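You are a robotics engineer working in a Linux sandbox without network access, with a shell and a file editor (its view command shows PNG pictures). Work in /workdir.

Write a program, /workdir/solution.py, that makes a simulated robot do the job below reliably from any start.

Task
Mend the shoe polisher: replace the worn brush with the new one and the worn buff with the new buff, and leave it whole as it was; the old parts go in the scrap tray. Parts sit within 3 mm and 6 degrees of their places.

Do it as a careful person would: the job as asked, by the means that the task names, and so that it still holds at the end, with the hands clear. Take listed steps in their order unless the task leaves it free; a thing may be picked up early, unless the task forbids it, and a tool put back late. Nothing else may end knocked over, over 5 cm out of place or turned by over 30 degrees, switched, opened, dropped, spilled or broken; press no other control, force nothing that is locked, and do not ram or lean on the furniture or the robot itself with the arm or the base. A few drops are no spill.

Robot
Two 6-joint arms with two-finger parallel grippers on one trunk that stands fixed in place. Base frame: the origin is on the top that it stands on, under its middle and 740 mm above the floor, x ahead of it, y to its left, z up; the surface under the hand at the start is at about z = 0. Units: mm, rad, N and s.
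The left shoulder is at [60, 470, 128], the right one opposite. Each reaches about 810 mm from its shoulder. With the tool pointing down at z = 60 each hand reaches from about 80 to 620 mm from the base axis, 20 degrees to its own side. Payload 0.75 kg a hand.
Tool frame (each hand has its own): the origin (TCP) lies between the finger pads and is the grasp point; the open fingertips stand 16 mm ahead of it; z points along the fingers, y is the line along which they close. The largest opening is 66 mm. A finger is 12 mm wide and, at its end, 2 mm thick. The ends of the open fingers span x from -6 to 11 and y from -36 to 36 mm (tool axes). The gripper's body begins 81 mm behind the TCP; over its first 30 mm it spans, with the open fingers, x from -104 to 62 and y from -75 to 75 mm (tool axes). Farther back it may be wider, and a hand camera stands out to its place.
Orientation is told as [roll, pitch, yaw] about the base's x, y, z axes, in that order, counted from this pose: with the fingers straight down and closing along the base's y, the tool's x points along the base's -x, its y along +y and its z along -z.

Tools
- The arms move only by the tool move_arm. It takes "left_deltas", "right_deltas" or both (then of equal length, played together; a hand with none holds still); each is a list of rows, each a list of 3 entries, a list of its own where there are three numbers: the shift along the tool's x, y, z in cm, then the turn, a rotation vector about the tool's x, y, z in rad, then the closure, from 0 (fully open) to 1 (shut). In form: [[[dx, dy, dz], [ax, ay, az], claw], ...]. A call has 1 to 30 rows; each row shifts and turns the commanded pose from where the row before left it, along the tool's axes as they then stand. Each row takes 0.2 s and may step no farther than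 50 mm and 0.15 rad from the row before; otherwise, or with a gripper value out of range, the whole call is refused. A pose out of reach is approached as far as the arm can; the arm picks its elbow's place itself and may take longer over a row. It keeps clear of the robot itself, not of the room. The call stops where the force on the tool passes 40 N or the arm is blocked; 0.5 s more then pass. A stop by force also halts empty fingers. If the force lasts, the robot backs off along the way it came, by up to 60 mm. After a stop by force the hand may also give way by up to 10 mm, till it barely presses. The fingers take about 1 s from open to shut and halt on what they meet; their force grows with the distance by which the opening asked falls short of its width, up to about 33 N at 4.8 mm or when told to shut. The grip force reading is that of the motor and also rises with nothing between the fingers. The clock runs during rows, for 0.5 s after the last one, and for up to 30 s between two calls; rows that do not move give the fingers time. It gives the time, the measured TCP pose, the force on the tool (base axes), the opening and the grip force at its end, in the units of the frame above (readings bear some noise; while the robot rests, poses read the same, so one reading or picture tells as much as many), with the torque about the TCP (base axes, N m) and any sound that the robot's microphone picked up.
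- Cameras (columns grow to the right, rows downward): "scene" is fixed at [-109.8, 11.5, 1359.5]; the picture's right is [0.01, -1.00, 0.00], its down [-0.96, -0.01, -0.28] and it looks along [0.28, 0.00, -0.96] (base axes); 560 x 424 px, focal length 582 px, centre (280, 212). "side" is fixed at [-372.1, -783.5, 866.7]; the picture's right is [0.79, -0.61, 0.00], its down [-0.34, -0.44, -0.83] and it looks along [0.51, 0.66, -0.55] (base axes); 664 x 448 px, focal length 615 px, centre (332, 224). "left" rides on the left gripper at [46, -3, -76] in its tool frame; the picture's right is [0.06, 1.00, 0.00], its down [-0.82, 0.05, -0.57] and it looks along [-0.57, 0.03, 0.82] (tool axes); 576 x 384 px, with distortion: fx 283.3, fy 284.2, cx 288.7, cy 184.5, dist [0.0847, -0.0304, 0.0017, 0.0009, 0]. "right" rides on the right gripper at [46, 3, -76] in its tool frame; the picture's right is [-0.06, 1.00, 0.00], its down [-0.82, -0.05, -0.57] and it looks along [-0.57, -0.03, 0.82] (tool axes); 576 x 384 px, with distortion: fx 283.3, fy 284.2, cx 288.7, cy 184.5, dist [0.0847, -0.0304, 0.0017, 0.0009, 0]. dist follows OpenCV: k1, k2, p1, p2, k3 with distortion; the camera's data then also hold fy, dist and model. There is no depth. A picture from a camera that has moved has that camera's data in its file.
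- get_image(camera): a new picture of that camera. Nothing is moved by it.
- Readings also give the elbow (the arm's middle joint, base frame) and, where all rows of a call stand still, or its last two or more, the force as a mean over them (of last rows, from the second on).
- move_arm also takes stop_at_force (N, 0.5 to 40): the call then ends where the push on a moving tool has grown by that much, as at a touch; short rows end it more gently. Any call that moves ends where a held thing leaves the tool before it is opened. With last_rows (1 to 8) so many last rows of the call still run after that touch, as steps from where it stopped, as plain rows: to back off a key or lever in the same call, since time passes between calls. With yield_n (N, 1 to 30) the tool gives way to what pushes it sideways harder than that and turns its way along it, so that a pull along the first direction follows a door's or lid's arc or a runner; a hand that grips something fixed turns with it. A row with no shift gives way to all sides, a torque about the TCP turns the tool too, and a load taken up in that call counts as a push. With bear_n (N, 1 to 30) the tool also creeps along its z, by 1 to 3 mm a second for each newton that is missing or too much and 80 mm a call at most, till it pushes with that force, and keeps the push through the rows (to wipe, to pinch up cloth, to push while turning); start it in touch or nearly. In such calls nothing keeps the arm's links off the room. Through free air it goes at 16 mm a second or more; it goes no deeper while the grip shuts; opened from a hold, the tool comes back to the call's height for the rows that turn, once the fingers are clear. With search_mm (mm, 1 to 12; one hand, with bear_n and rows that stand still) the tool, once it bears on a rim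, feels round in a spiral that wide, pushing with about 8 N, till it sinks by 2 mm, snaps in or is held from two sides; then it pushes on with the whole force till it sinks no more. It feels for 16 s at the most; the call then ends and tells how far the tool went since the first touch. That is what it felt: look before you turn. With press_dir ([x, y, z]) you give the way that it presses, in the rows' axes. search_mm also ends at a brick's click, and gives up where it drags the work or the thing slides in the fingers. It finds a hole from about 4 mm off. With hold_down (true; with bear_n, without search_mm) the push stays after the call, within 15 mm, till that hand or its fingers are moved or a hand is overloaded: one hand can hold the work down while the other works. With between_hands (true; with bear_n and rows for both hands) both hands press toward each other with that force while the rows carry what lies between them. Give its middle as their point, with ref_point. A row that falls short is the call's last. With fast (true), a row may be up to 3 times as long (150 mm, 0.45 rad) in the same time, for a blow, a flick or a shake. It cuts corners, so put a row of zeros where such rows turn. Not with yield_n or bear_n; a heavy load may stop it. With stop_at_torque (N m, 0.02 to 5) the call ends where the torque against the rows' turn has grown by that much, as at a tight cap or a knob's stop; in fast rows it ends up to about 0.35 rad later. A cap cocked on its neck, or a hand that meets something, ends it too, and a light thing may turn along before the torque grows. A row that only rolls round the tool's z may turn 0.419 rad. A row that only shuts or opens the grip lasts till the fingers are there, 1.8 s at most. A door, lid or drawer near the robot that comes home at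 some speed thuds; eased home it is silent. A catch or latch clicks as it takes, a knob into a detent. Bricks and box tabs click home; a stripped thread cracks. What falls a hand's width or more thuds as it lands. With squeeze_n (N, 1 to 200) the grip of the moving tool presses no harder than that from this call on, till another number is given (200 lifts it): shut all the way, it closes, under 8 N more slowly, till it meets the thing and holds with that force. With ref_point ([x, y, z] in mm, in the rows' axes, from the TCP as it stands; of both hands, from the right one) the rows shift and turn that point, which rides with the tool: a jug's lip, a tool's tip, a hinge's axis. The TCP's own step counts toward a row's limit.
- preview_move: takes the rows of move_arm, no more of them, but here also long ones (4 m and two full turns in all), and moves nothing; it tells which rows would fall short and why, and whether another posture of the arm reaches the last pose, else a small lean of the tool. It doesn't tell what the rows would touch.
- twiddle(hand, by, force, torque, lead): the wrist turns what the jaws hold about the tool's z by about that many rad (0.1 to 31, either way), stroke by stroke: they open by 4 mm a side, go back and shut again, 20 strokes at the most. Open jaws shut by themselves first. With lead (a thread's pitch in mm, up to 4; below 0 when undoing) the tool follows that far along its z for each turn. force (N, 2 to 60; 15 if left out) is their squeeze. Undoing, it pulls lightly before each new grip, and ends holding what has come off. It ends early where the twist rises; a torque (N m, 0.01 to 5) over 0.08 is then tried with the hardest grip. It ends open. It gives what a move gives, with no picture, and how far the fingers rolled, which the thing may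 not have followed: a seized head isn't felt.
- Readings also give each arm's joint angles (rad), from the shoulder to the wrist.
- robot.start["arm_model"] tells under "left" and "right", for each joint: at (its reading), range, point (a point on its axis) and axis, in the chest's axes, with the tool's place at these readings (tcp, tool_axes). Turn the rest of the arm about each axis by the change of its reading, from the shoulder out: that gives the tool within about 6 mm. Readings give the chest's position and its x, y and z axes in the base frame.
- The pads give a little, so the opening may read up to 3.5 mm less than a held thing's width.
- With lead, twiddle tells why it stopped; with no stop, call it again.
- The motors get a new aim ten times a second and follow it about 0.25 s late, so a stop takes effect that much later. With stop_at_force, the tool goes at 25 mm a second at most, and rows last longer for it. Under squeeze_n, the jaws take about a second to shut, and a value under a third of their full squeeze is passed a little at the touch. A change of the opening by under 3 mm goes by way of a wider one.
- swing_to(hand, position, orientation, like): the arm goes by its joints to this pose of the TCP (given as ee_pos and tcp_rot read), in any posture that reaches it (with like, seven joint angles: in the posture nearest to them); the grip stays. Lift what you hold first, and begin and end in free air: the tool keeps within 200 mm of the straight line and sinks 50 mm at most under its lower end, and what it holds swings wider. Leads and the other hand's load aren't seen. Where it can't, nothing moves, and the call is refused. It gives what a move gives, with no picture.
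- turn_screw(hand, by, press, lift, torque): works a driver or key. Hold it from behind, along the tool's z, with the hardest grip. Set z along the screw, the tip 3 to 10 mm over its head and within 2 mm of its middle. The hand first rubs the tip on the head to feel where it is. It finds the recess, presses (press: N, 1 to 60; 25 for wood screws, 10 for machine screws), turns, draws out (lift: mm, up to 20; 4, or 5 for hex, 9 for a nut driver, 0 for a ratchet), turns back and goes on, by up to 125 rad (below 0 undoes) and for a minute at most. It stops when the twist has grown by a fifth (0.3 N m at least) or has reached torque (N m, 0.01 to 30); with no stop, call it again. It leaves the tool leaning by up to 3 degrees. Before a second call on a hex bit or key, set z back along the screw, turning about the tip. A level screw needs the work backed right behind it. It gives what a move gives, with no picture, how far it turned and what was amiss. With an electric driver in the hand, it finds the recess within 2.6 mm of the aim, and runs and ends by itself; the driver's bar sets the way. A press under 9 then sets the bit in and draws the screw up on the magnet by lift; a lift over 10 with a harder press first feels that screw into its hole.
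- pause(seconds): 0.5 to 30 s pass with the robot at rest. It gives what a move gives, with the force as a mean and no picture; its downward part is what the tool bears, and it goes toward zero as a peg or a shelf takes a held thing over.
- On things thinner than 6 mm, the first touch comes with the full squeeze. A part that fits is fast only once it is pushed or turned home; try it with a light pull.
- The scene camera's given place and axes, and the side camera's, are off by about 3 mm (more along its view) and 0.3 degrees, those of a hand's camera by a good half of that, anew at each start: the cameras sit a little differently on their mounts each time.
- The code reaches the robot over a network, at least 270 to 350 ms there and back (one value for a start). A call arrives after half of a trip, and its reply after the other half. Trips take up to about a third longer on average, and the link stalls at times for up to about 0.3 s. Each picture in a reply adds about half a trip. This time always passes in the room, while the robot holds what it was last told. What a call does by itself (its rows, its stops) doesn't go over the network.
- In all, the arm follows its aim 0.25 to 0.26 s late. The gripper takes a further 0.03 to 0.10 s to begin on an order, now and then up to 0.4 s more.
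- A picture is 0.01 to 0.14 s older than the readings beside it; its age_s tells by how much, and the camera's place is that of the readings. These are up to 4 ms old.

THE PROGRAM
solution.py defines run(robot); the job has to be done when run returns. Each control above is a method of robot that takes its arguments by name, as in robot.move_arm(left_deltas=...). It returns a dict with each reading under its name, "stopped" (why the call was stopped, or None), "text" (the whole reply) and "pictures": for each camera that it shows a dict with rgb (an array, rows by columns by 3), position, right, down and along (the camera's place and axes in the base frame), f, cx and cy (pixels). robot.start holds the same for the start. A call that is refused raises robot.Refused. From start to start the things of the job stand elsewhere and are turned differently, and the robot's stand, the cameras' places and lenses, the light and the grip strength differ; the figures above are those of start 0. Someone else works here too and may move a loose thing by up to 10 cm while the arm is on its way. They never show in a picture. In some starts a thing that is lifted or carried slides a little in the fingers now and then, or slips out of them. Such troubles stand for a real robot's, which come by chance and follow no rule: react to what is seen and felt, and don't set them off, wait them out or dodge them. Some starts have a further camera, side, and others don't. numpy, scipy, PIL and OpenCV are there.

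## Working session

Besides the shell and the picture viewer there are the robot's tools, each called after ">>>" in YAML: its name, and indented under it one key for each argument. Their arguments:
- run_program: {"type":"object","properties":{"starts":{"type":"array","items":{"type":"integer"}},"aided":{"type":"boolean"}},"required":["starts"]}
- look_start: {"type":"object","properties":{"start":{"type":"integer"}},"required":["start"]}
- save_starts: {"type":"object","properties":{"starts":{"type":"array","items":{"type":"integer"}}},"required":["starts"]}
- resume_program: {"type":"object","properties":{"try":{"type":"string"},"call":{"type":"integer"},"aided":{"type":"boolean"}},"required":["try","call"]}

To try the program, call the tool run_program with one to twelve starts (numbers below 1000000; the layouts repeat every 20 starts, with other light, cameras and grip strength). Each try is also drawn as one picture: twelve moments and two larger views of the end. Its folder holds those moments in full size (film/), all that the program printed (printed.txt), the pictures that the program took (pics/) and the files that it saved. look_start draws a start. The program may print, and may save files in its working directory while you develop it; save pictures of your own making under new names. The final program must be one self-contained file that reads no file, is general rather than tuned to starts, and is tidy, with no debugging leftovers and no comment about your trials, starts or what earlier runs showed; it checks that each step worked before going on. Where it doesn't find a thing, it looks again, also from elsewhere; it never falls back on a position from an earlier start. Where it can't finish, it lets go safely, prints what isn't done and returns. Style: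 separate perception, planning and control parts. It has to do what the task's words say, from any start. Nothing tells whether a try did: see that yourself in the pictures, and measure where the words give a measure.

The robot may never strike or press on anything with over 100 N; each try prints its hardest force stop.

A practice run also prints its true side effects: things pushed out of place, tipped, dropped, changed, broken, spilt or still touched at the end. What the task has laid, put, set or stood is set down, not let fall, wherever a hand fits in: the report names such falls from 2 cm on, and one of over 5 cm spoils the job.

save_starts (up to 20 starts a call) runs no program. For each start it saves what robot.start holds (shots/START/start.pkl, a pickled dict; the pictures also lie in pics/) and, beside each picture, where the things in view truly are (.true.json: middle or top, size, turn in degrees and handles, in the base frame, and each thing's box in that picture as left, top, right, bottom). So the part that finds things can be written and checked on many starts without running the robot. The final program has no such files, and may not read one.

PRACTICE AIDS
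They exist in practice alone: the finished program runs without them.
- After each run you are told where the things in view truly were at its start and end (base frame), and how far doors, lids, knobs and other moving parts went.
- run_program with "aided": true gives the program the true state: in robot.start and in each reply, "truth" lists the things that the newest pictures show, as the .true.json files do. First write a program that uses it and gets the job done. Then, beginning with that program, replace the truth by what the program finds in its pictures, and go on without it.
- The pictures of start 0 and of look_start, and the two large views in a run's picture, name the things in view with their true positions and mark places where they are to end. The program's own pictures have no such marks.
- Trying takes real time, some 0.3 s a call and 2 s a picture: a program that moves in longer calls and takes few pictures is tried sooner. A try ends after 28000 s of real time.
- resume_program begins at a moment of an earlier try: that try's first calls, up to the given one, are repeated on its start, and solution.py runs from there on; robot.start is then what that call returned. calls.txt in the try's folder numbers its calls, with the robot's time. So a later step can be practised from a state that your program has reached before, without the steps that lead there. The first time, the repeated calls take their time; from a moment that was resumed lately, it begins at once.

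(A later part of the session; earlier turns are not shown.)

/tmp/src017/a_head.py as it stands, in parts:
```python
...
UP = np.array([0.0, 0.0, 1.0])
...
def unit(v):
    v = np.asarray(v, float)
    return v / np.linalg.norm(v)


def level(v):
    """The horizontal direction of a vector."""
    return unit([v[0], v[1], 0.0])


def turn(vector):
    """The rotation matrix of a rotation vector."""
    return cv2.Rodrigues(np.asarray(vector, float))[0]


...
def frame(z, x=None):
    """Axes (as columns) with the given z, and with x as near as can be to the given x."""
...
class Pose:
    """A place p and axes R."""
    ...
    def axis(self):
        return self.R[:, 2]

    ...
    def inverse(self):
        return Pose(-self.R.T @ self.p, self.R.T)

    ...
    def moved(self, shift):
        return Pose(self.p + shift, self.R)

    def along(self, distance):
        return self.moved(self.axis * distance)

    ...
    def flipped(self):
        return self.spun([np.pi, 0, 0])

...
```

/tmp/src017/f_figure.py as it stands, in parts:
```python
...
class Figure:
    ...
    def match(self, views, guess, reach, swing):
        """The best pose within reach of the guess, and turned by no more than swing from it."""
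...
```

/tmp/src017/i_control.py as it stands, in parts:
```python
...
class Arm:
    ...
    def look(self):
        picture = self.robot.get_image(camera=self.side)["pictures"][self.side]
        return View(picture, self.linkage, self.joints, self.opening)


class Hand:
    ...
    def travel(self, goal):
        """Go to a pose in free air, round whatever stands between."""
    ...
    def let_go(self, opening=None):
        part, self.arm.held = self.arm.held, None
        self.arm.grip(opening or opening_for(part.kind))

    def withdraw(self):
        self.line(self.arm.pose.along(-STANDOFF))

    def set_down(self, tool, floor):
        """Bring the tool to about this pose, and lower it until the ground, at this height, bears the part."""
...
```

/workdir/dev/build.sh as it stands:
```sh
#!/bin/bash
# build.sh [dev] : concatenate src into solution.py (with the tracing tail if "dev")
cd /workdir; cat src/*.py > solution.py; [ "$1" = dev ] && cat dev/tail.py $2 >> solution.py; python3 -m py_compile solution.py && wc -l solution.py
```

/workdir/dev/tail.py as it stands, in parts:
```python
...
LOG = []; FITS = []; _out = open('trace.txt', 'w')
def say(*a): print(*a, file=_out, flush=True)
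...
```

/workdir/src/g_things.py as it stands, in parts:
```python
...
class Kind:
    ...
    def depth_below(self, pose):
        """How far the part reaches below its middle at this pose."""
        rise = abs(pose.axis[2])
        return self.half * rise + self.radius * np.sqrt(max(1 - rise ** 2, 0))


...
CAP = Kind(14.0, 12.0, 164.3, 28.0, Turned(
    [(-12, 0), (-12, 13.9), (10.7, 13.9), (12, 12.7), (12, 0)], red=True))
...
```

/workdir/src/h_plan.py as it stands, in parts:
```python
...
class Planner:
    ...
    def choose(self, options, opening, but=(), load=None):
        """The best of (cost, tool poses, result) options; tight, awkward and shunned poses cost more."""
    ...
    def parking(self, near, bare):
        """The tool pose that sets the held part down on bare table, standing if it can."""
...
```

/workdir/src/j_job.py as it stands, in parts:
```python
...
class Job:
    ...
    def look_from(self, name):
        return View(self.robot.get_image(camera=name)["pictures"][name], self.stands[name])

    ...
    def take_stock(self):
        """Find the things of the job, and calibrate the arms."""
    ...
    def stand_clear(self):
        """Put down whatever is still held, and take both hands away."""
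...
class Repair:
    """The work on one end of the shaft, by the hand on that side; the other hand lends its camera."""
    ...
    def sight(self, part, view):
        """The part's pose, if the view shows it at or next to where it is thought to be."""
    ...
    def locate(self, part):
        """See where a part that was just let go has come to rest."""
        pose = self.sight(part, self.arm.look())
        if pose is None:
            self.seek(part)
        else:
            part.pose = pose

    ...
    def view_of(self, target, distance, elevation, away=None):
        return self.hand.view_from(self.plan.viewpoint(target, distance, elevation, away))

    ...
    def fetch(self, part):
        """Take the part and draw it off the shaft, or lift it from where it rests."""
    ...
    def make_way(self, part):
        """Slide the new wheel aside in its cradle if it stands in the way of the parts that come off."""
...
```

```bash
cd /workdir && grep -l "slipped out" runs/*/trace.txt | while read f; do echo "== $f"; grep -n -B7 -A3 "slipped out" $f | cut -c1-220 | head -30; done; cat dev/tail.py
```

```text
== runs/014_start1/trace.txt
121-      #298 r lim 12 F [-3.4, -8.4, -2.4] w 33.6 
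122-    pushed True [-0.5  0.3  0. ] play [ 8. 13. 15.  5.  9.  9.] bias [ -9.  13. -21. -11.  16.   9.]
123-#302 mount buff spacer
124-    rest #305 fit 0.88 L407 P[ 277.7 -231.2    8. ] a[  0.  -1. 100.] d[-0.4 -0.3  0.3] 0.0deg
125-      #310 r lim 15 F [1.4, 0.2, 1.6] w 61.6 
126-    closed #313 buff spacer w 41.6 miss [ 0.1  0.3 -0.2] q [0.5 0.2 2.1 0.6 1.  0.9]
127-      #315 r lim None F [-3.4, -1.9, -0.8] w 0.0 ['stopped in row 12 (right hand): the held thing left the tool; the commanded pose is now the measured one']
128:!! #315 Trying again: the buff spacer slipped out of the fingers.
129-#315 mount buff spacer
130-    rest #318 fit 0.15 L499 P[ 222.5 -264.6   50.8] a[-17. -52.  84.] d[ 3.8  9.4 -5.8] 0.0deg
131-#318 seek buff spacer
== runs/016_start6/trace.txt
117-    rest #218 fit 0.81 L324 P[ 445.1 -187.2   21.7] a[  0.  -0. 100.] d[ 0.3  2.3 -0.3] 0.1deg
118-#218 mount new buff
119-    figure yellow #223 fit 0.85 L6168 P[ 424.5 -351.2   62.5] a[-54.  84.   0.] [1.4 0.9 0. ]
120-      #226 r lim 15 F [0.4, 0.0, 1.8] w 54.5 
121-      #227 r lim 15 F [0.7, -0.2, 0.8] w 54.5 
122-    closed #228 new buff w 33.5 miss [-1.2  0.7  0.3] q [ 0.3  0.2  1.8  0.   1.2 -0.3]
123-      #230 r lim None F [-0.6, -0.1, 0.1] w 0.0 ['stopped in row 1 (right hand): the held thing left the tool']
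124:!! #230 Trying again: the new buff slipped out of the fingers.
125-#230 mount new buff
126-#232 seek new buff
127-    figure yellow #234 fit 0.94 L5497 P[ 420.3 -354.9   62.5] a[-49.  87.   0.] [0.6 6.7 0. ]
== runs/016_start7/trace.txt
69-    rest #135 fit 0.55 L702 P[ 54.6 134.2   7.3] a[  0.   1. 100.] d[-0.3  0.5  0.3] 0.3deg
70-    confirm True P[ 54.9 133.7   7. ] a[  0.   0. 100.]
71-    rest #138 fit 0.86 L458 P[ 54.9 133.8   7.5] a[ -0.   0. 100.] d[ 0.3 -0.4  0.2] 0.5deg
72-      #140 l lim 15 F [-0.9, 3.6, 1.2] w 61.6 
73-      #141 l lim 15 F [1.4, -0.1, 1.3] w 61.6 
74-    closed #142 brush spacer w 41.6 miss [0.2 0.8 0.6] q [1.3 0.1 2.4 0.9 0.6 1.4]
75-      #144 l lim None F [1.0, -0.4, 0.8] w 0.0 ['stopped in row 8 (left hand): the held thing left the tool']
76:!! #144 Trying again: the brush spacer slipped out of the fingers.
77-#144 mount brush spacer
78-#145 seek brush spacer
79-    strays #147 fit 0.63 L267 P[ 54.9 107.8   7. ] a[ -0.   0. 100.] fit 0.62 L267 P[ 54.9 107.8   7. ] a[ -0.   0. 100.] fit 0.42 L158 P[ 20. -22.  21.] a[100.  -8.  -1.]
== runs/017_start36/trace.txt
57-    figure brown #125 fit 0.84 L6112 P[289.  142.5  94.9] a[  2. 100.  -0.] [ 3.3 -1.3  0. ]
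58-#126 mount brush spacer
59-    rest #130 fit 0.88 L442 P[ 46.5 174.5   7. ] a[  1.   0. 100.] d[-0.  -0.6  0.3] 0.6deg
60-      #133 l lim 15 F [-0.1, -1.1, 1.8] w 61.7 
61-      #134 l lim 15 F [-1.1, -0.5, 2.1] w 61.7 
62-    closed #136 brush spacer w 41.1 miss [0.6 0.2 0.5] q [ 1.9  0.2  2.2 -0.6  1.  -0.9]
63-      #138 l lim None F [1.0, 0.7, -0.5] w 0.0 ['stopped in row 9 (left hand): the held thing left the tool']
64:!! #138 Trying again: the brush spacer slipped out of the fingers.
65-#138 mount brush spacer
66-#139 seek brush spacer
67-    strays #141 fit 0.68 L317 P[ 90.1 198.    7. ] a[ -0.   0. 100.] fit 0.68 L317 P[ 90.1 198.    7. ] a[ -0.   0. 100.] fit 0.68 L317 P[ 90.1 198.    7. ] a[ -0.   0. 100.]
== runs/017_start38/trace.txt
100-#191 park buff spacer
101-    shaft #195 fit 0.73 L506 P[ 235.6 -220.9   95.2] a[  -0. -100.    0.] d[0.1 0.1 0.2] 0.2deg
102-      #197 r lim 15 F [0.5, -0.3, 1.6] w 62.0 
103-      #198 r lim 15 F [0.9, -0.7, 2.5] w 62.0 
104-    closed #199 buff spacer w 41.0 miss [-0.1  0.3  0.5] q [ 0.7 -0.3  2.4  0.6  0.8 -1.2]
105-      #200 r lim 30 F [2.9, 3.8, 0.3] w 41.0 
106-      #202 r lim None F [-1.0, 1.1, 1.3] w 0.0 ['heard: thud', 'stopped in row 11 (right hand): the held thing left the tool']
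107:!! #202 Trying again: the buff spacer slipped out of the fingers.
108-#202 park buff spacer
109-#203 seek buff spacer
110-    strays #205 fit 0.65 L295 P[  44.9 -154.7    7.2] a[ -0.  -1. 100.] fit 0.65 L295 P[  44.9 -154.7    7.2] a[ -0.  -1. 100.] fit 0.65 L295 P[  44.9 -154.7    7.2] a[ -0.  -1. 100.]


# ---------------- dev only ----------------
import pickle, time as _time, traceback
np.set_printoptions(precision=1, suppress=True, linewidth=200)
LOG = []; FITS = []; _out = open('trace.txt', 'w')
def say(*a): print(*a, file=_out, flush=True)
class Rec:
    def __init__(s, robot): s.robot = robot; s.start = robot.start; s.Refused = robot.Refused; LOG.append(('start', {}, dict(robot.start)))
    def __getattr__(s, n):
        def f(**kw):
            r = getattr(s.robot, n)(**kw); LOG.append((n, kw, dict(r)))
            if n == 'move_arm':
                side = 'left' if 'left_deltas' in kw else 'right'
                extra = [l for l in r['text'].split('\n') if l and not l.startswith(('left', 'right', 'time', 'chest', 'stops so far'))]
                if r['stopped'] or extra or 'stop_at_force' in kw:
                    say('      #%d' % (len(LOG) - 1), side[0], 'lim', kw.get('stop_at_force'), 'F', r[side + '_contact_force'], 'w', r[side + '_grip_width'], [l.replace('the force on the tool changed by as much as was asked', 'FORCE').split('; the commanded')[0] for l in extra] or '')
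            return r
        return f
def _f(x):
    if isinstance(x, Pose): return 'P%s a%s' % (x.p.round(1), (x.axis * 100).round())
    if isinstance(x, Fit): return 'fit %.2f L%d %s' % (x.score, x.length, _f(x.pose))
    if isinstance(x, Part): return x.name
    if isinstance(x, tuple): return ' '.join(map(_f, x))
    return str(x)
def _trace(owner, name, before=False, after=None):
    g = owner if isinstance(owner, dict) else None
    old = g[name] if g else getattr(owner, name)
    def new(*a, **k):
        if before: say('#%d' % (len(LOG) - 1), name, *[x.name for x in a if isinstance(x, Part)])
        r = old(*a, **k)
        if after: after(r, *a, **k)
        return r
    if g: g[name] = new
    else: setattr(owner, name, new)
_look = Arm.look
def _look2(self):
    v = _look(self); v.call = len(LOG) - 1; v.truth = LOG[-1][2].get('truth'); return v
Arm.look = _look2
_lf = Job.look_from
def _lf2(self, name):
    v = _lf(self, name); v.call = len(LOG) - 1; v.truth = LOG[-1][2].get('truth'); return v
Job.look_from = _lf2
def _note(name, views, body, fit, screens=(), ref=None):
    v = views[-1]
    say('   ', name, '#%d' % v.call, _f(fit), '' if ref is None else 'd%s %.1fdeg' % (ref.local(fit.pose.p).round(1), np.degrees(angle_between(ref.axis, fit.pose.axis))))
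    FITS.append((name, v.call, fit.score, Outline(v, body, fit.pose, screens).pixels, v.project(fit.pose.p)))
for _n in ('make_way', 'park', 'scrap', 'mount', 'seek'): _trace(Repair, _n, True)
_G = globals()
_trace(_G, 'find_on_shaft', after=lambda r, views, end, part, screens: _note('shaft', views, part.kind.body, r, screens, end.pose.along(part.kind.seat)))
_trace(_G, 'find_in_hand', after=lambda r, view, kind, expected, screens=(): _note('hand', [view], kind.body, r, screens, expected))
_trace(_G, 'find_resting', after=lambda r, views, kind, guesses, reach, screens: _note('rest', views, kind.body, r, screens, guesses[0]))
_trace(_G, 'find_polisher', after=lambda r, views, guess: _note('polisher', views, WHOLE_POLISHER, r, (), guess))
_trace(_G, 'rim_lightness', after=lambda r, *a: say('    rim', round(r, 2)))
_trace(Figure, 'match', after=lambda r, s, views, guess, reach, swing: (reach < 30 or np.linalg.norm(r.pose.p - guess.p) > 6) and say('    figure', s.pieces[0][0], '#%d' % views[-1].call, _f(r), (r.pose.p - guess.p).round(1)))
_trace(Survey, 'adjust', after=lambda r, s: say('    survey', len(s.points), [int(x) for x in s.support.values()], *[(c.errors * np.where(c.spread < 0.1, 1e3, 1)).round() for c in s.support]))
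_trace(Hand, 'close_on', after=lambda r, s, part, tool: say('    closed #%d' % (len(LOG) - 1), part.name, 'w', s.arm.opening, 'miss', tool.local(s.arm.pose.p).round(1), 'q', s.arm.joints.round(1)))
_trace(Hand, 'set_down', after=lambda r, s, tool, floor: say('    set_down', _f(s.arm.held.pose), 'gap %.1f' % (s.arm.held.pose.p[2] - s.arm.held.kind.depth_below(s.arm.held.pose) - floor), 'q', s.arm.joints.round(1)))
_trace(_G, 'find_strays', after=lambda r, view, *a: say('    strays #%d' % view.call, *[_f(f) for f in r[:3]]))
_trace(Repair, 'confirm', after=lambda r, s, part, guess, v: say('    confirm', r, _f(guess)))
_trace(Repair, 'push_home', after=lambda r, s, part, seat: say('    pushed', r, seat.local(part.pose.p).round(1), 'sag', (s.arm.sag * [1,1,1,1e3,1e3,1e3]).round(1)))
_trace(Planner, 'way_making', after=lambda r, s, end: say('    way', r))
_run = run
_print = print
def print(*a, **k):
    _print(*a, **k)
    if 'file' not in k: _print('!! #%d' % (len(LOG) - 1), *a, file=_out, flush=True)
def run(robot):
    t = _time.time()
    try: _run(Rec(robot))
    except Exception: print(traceback.format_exc())
    finally:
        say('real', round(_time.time() - t)); pickle.dump(LOG, open('log.pkl', 'wb')); pickle.dump(FITS, open('fits.pkl', 'wb'))
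```

```bash
cd /workdir && cat > dev/s2.py <<'EOF'


def truth_of(job, name):
    job.look_from('scene')
    for t in LOG[-1][2]['truth']:
        if name in t['name']: say('   truth', t)
def scenario(robot):
    job = Job(robot); job.take_stock(); rep = Repair(job, job.ends[0]); end = rep.end; hand, arm = rep.hand, rep.arm
    part = end.cap
    rep.make_way(end.new); rep.fetch(part)
    def lay(tip, spot):
        opts = []
        for yaw in np.arange(12) * np.pi / 6:
            pose = Pose(spot, turn(UP * yaw) @ turn([0, tip, 0]))
            tool = pose.moved(UP * CAP.depth_below(pose)) * arm.hold.inverse()
            opts.append((0, [tool, tool.along(-45)], tool))
        tool = hand.plan.choose(opts, 48, [part])
        hand.travel(tool.moved(UP * 25)); hand.set_down(tool, 0); hand.let_go(); hand.withdraw()
    def looks(tag):
        for away in (part.pose.R[:, 2], -part.pose.R[:, 2]) if abs(part.pose.axis[2]) < 0.7 else (None,):
            for dist, el in ((150, 0.95), (130, 0.6)):
                v = rep.view_of(part.pose.p, dist, el, away)
                if v is not None:
                    say(tag, 'view', v.call, 'cos', unit(v.pose.p - part.pose.p) @ part.pose.axis); rep.sight(part, v)
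        truth_of(job, 'cap')
    spot = np.array([end.pose.p[0] + 20, np.sign(end.pose.axis[1]) * 270 + end.pose.p[1], 0])
    spot = hand.plan.parking(spot, job.is_bare).p * [1, 1, 0]
    lay(-np.pi / 2, spot); part.pose = Pose(part.pose.p * [1, 1, 0] + UP * 14, frame(level(part.pose.axis))); rep.locate(part); looks('lying')
    part.pose = part.pose.flipped(); rep.fetch(part); say('reversed', len(LOG) - 1); arm.look()
    lay(-0.35, spot); part.pose = Pose(part.pose.p * [1, 1, 0] + UP * 12, np.eye(3)); rep.locate(part); looks('upside down')
    job.stand_clear()
_run = scenario
EOF
bash dev/build.sh dev dev/s2.py; cat dev/fits.py
```

```text
2035 solution.py
# fits.py RUN call call ... [-s size] : zoomed overlays of the traced fits
import sys,pickle,numpy as np
from PIL import Image,ImageDraw
a=sys.argv[1:]; size=170; cols=4; sc=2.4
if '-s' in a: i=a.index('-s'); size=int(a[i+1]); sc=410/size; del a[i:i+2]
run=a[0]; L=pickle.load(open(f'/workdir/runs/{run}/log.pkl','rb')); F=pickle.load(open(f'/workdir/runs/{run}/fits.pkl','rb')); ims=[]
for c in map(int,a[1:]):
    n,kw,r=L[c]; rgb=r['pictures'][kw['camera']]['rgb']; fs=[f for f in F if f[1]==c]
    u,v=(fs[-1][4] if fs else (288,192)); x0,y0=int(u-size/2),int(v-size/2)
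    im=Image.fromarray((255*(rgb/255)**0.7).astype('uint8')).crop((x0,y0,x0+size,y0+size)).resize((int(size*sc),)*2,Image.BICUBIC); d=ImageDraw.Draw(im)
    for k,f in enumerate(fs[-3:]):
        for p in f[3]: d.point(((p[0]+.5-x0)*sc,(p[1]+.5-y0)*sc),fill=[(0,255,255),(255,0,255),(255,255,0)][k])
    d.text((2,2),'#%d '%c+' '.join('%s %.2f'%(f[0],f[2]) for f in fs[-3:]),fill=(255,255,255)); ims.append(im)
W=ims[0].width; m=Image.new('RGB',(W*min(cols,len(ims)),W*((len(ims)+cols-1)//cols)))
for k,i in enumerate(ims): m.paste(i,((k%cols)*W,(k//cols)*W))
m.save('/workdir/v/a.png')
```

>>> run_program:
  starts: [0]
  aided: true

```text
start 0: the program ran to its end; ended at 184 s after 80 calls; force stops 0; side effects: polisher cap left is still touched; picture: runs/020_start0/film.png
truly, at the start (base frame, mm): new brush middle [403.0, 326.0, 63.0], turned 5.0 degrees; shaft spacer middle [235.0, 170.0, 95.0], turned 90.0 degrees; new buff middle [274.0, -289.0, 63.0], turned 31.0 degrees; shaft spacer middle [235.0, -120.0, 95.0], turned -90.0 degrees; end cap middle [235.0, 190.0, 95.0], turned 90.0 degrees; end cap middle [235.0, -140.0, 95.0], turned 90.0 degrees; worn brush middle [235.0, 144.0, 95.0], turned 90.0 degrees; worn buff middle [235.0, -94.0, 95.0], turned -90.0 degrees; scrap tray top [405.0, 25.0, 4.0], turned -90.0 degrees; scrap tray middle [405.0, 25.0, 15.0], turned -90.0 degrees; wheel cradle middle [403.0, 326.0, 13.0], turned -85.0 degrees; wheel cradle middle [274.0, -289.0, 13.0], turned -59.0 degrees; leaflet middle [584.0, 25.0, 133.0], turned -90.0 degrees; shoe nozzle middle [301.0, 535.0, 43.0], turned -90.0 degrees; short air tube middle [410.0, 535.0, 45.0], turned -90.0 degrees
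truly, at the end (base frame, mm): new brush middle [403.0, 326.0, 63.0], turned 5.0 degrees; shaft spacer middle [235.0, 170.0, 95.0], turned 90.0 degrees; new buff middle [274.0, -289.0, 63.0], turned 31.0 degrees; shaft spacer middle [235.0, -120.0, 95.0], turned -90.0 degrees; end cap middle [222.0, 318.0, 32.0], turned -75.0 degrees; end cap middle [235.0, -140.0, 95.0], turned 90.0 degrees; worn brush middle [235.0, 144.0, 95.0], turned 90.0 degrees; worn buff middle [235.0, -94.0, 95.0], turned -90.0 degrees; scrap tray top [405.0, 25.0, 4.0], turned -90.0 degrees; wheel cradle middle [403.0, 326.0, 13.0], turned -85.0 degrees; timer knob middle [195.0, 535.0, 9.0], turned -90.0 degrees; shoe nozzle middle [301.0, 535.0, 43.0], turned -90.0 degrees; short air tube middle [410.0, 535.0, 45.0], turned -90.0 degrees; scent cartridge middle [195.0, 615.0, 20.0], turned -90.0 degrees; shoe nozzle middle [301.0, 615.0, 43.0], turned -90.0 degrees; wheel cradle middle [274.0, -289.0, 13.0], turned -59.0 degrees
Traceback (most recent call last):
  File "solution.py", line 2000, in run
    try: _run(Rec(robot))
         ~~~~^^^^^^^^^^^^
  File "solution.py", line 2033, in scenario
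    lay(-0.35, spot); part.pose = Pose(part.pose.p * [1, 1, 0] + UP * 12, np.eye(3)); rep.locate(part); looks('upside down')
    ~~~^^^^^^^^^^^^^
  File "solution.py", line 2021, in lay
    hand.travel(tool.moved(UP * 25)); hand.set_down(tool, 0); hand.let_go(); hand.withdraw()
                ^^^^^^^^^^
AttributeError: 'NoneType' object has no attribute 'moved'
```

```bash
cd /workdir && tail -n +14 runs/020_start0/trace.txt | cut -c1-260 | head -40; python3 dev/fits.py 020_start0 $(grep -E "view [0-9]+" runs/020_start0/trace.txt | awk '{print $3}') $(grep -E "^    rest" runs/020_start0/trace.txt | tail -1 | sed 's/.*#\([0-9]*\).*/\1/') $(( $(grep reversed runs/020_start0/trace.txt | awk '{print $2}') + 1 )) -s 130
```

```text
    shaft #45 fit 0.77 L234 P[231.8 190.   94.7] a[ -1. 100.   0.] d[-0.3 -0.3 -0.6] 0.3deg
      #47 l lim 15 F [0.7, 0.2, 2.9] w 47.9 
      #48 l lim 15 F [0.6, 1.2, 2.3] w 47.9 
    closed #50 brush cap w 27.1 miss [-0.3  0.6 -0.6] q [ 0.8 -0.2  2.4  0.7  0.7 -1.2]
      #51 l lim 30 F [2.3, -2.3, -0.7] w 27.1 ['heard: pop']
      #54 l lim 8 F [-0.2, -0.1, 1.1] w 27.1 
      #55 l lim 8 F [1.0, 0.3, 1.2] w 27.1 
    set_down P[219.8 318.   14.3] a[-86. -51.  -0.] gap 0.3 q [ 1.2 -0.1  2.6 -0.6  0.9  2.3]
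    rest #58 fit 0.85 L234 P[220.8 318.7  13.5] a[-86. -51.   0.] d[-0.5  0.1 -1.2] 0.2deg
lying view 60 cos 0.5830310033850378
    rest #60 fit 0.87 L218 P[220.8 318.8  13.1] a[-86. -51.   0.] d[-0.5  0.1 -0.1] 0.1deg
lying view 62 cos 0.7019045286497577
    rest #62 fit 0.87 L195 P[220.8 318.7  13.1] a[-86. -51.   1.] d[-0.4  0.  -0.1] 0.1deg
lying view 65 cos -0.5668536603694233
    rest #65 fit 0.84 L223 P[218.6 318.3  13.1] a[-86. -51.   1.] d[-0.4  0.8  2. ] 0.1deg
lying view 67 cos -0.6383583245906729
    rest #67 fit 0.77 L191 P[218.5 317.8  13.3] a[-86. -51.   0.] d[-0.3  0.4  2.4] 0.1deg
   truth {'name': 'end cap', 'centre': [222.0, 317.0, 14.0], 'size': [28.0, 28.0, 24.0], 'yaw': -150.0, 'tilt': 90, 'foot_top_z': [0.0, 28.0]}
   truth {'name': 'end cap', 'centre': [235.0, -140.0, 95.0], 'size': [28.0, 28.0, 24.0], 'yaw': 90.0, 'tilt': 90, 'foot_top_z': [81.0, 109.0]}
    rest #71 fit 0.77 L234 P[219.1 319.2  13.2] a[86. 51. -1.] d[-0.4 -1.3 -1.2] 0.2deg
      #73 l lim 15 F [0.1, 0.7, 1.9] w 47.9 
      #74 l lim 15 F [2.1, 1.3, 8.1] w 47.5 
    closed #78 brush cap w 27.7 miss [ 0.2  1.  -1.3] q [ 0.5  0.1  2.3  0.3  1.1 -2.1]
reversed 79
!! #80 Traceback (most recent call last):
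  File "solution.py", line 2000, in run
    try: _run(Rec(robot))
         ~~~~^^^^^^^^^^^^
  File "solution.py", line 2033, in scenario
    lay(-0.35, spot); part.pose = Pose(part.pose.p * [1, 1, 0] + UP * 12, np.eye(3)); rep.locate(part); looks('upside down')
    ~~~^^^^^^^^^^^^^
  File "solution.py", line 2021, in lay
    hand.travel(tool.moved(UP * 25)); hand.set_down(tool, 0); hand.let_go(); hand.withdraw()
                ^^^^^^^^^^
AttributeError: 'NoneType' object has no attribute 'moved'

real 200
```

View /workdir/v/a.png

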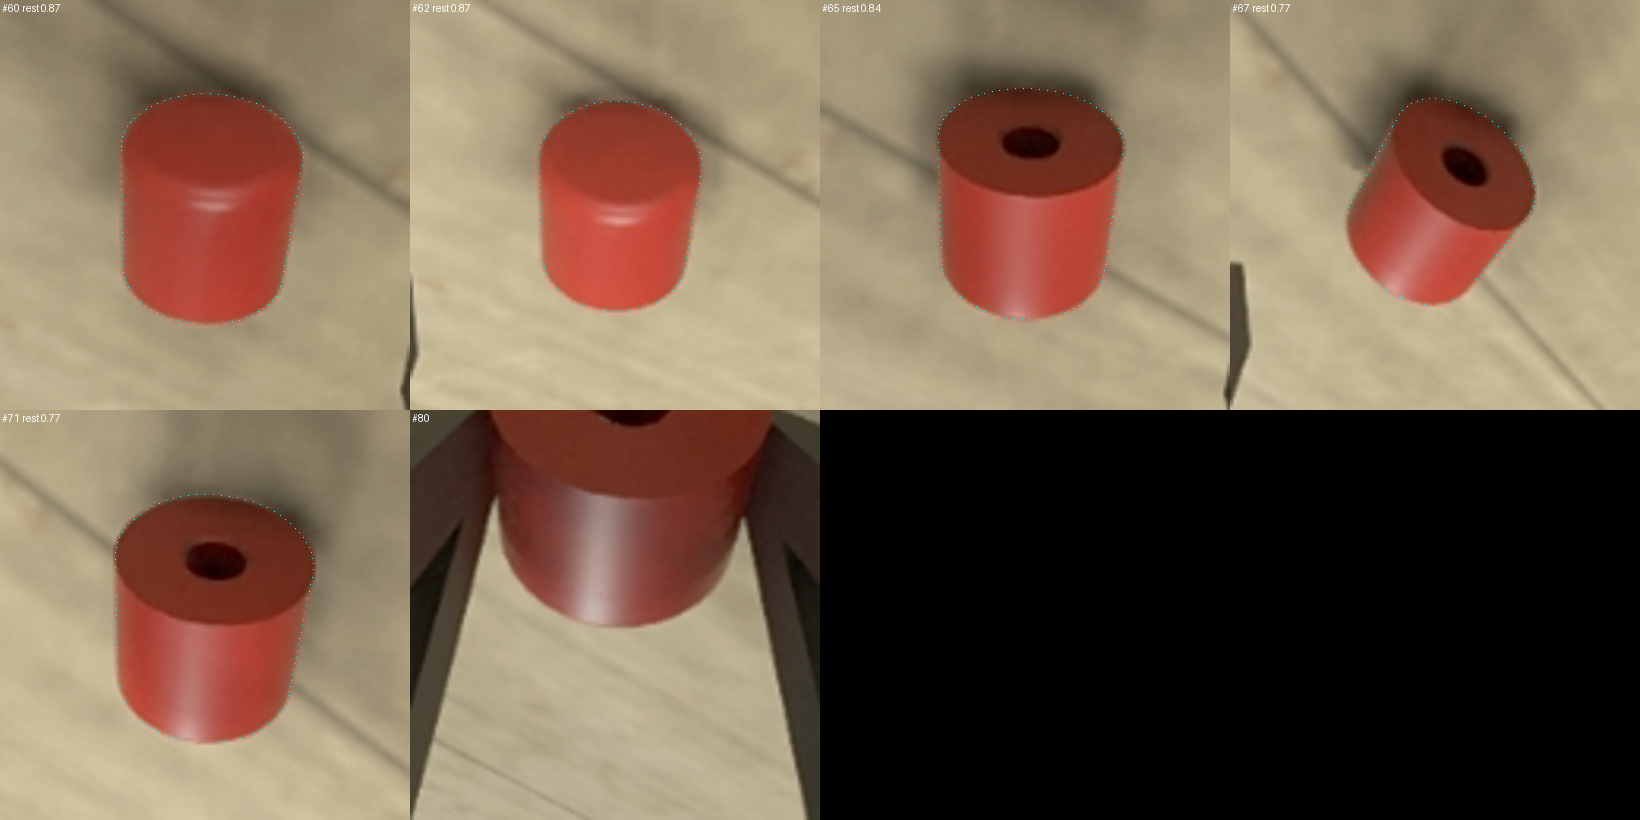

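```bash
cd /workdir && cat dev/replay.py dev/ed.py && cat > dev/t3.py <<'EOF'
import sys,glob,pickle,re,numpy as np,cv2
from PIL import Image
ims=[]
for d in sorted(glob.glob('runs/017_start*'))[:6]:
    L=pickle.load(open(d+'/log.pkl','rb')); T=open(d+'/trace.txt').read().split('\n')
    row=[]
    for i,l in enumerate(T):
        if re.match(r'#\d+ scrap',l):
            for m in T[i+1:i+25]:
                if m.startswith('    rest #'):
                    c=int(m.split('#')[1].split()[0]); n,kw,r=L[c]; row.append(cv2.resize(r['pictures'][kw['camera']]['rgb'],(288,192),interpolation=cv2.INTER_AREA)); break
    ims.append(np.vstack(row[:2]))
Image.fromarray(np.vstack([np.hstack(ims[:3]),np.hstack(ims[3:6])])).save('v/a.png')
EOF
python3 dev/t3.py
```

```text
exec(open('/workdir/dev/vt.py').read())
class Stop(BaseException): pass
class Replay:
    Refused=type('Refused',(Exception,),{})
    def __init__(s,run,upto=None):
        s.L=pickle.load(open(f'/workdir/runs/{run}/log.pkl','rb')); s.start=s.L[0][2]; s.i=0; s.upto=upto or len(s.L)-1
    def __getattr__(s,n):
        def f(**kw):
            if s.i>=s.upto: raise Stop()
            s.i+=1; m,k,r=s.L[s.i]
            if m!=n: print('diverged at',s.i,m,n); raise Stop()
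            return r
        return f
def replay(run,upto=None):
    r=Replay(run,upto); job=Job(r)
    try: job.do()
    except Stop: pass
    except (Failure,Mishap) as e: print('ended',e)
    return job,r
def sub(f,a,b):
    s=open('/workdir/src/'+f).read(); assert s.count(a)==1,(f,a,s.count(a)); open('/workdir/src/'+f,'w').write(s.replace(a,b))
def between(f,a,b,new):
    s=open('/workdir/src/'+f).read(); assert s.count(a)==1,(f,a,s.count(a)); i=s.index(a); j=s.index(b,i+1) if b else len(s)
    open('/workdir/src/'+f,'w').write(s[:i]+new+s[j:])
```

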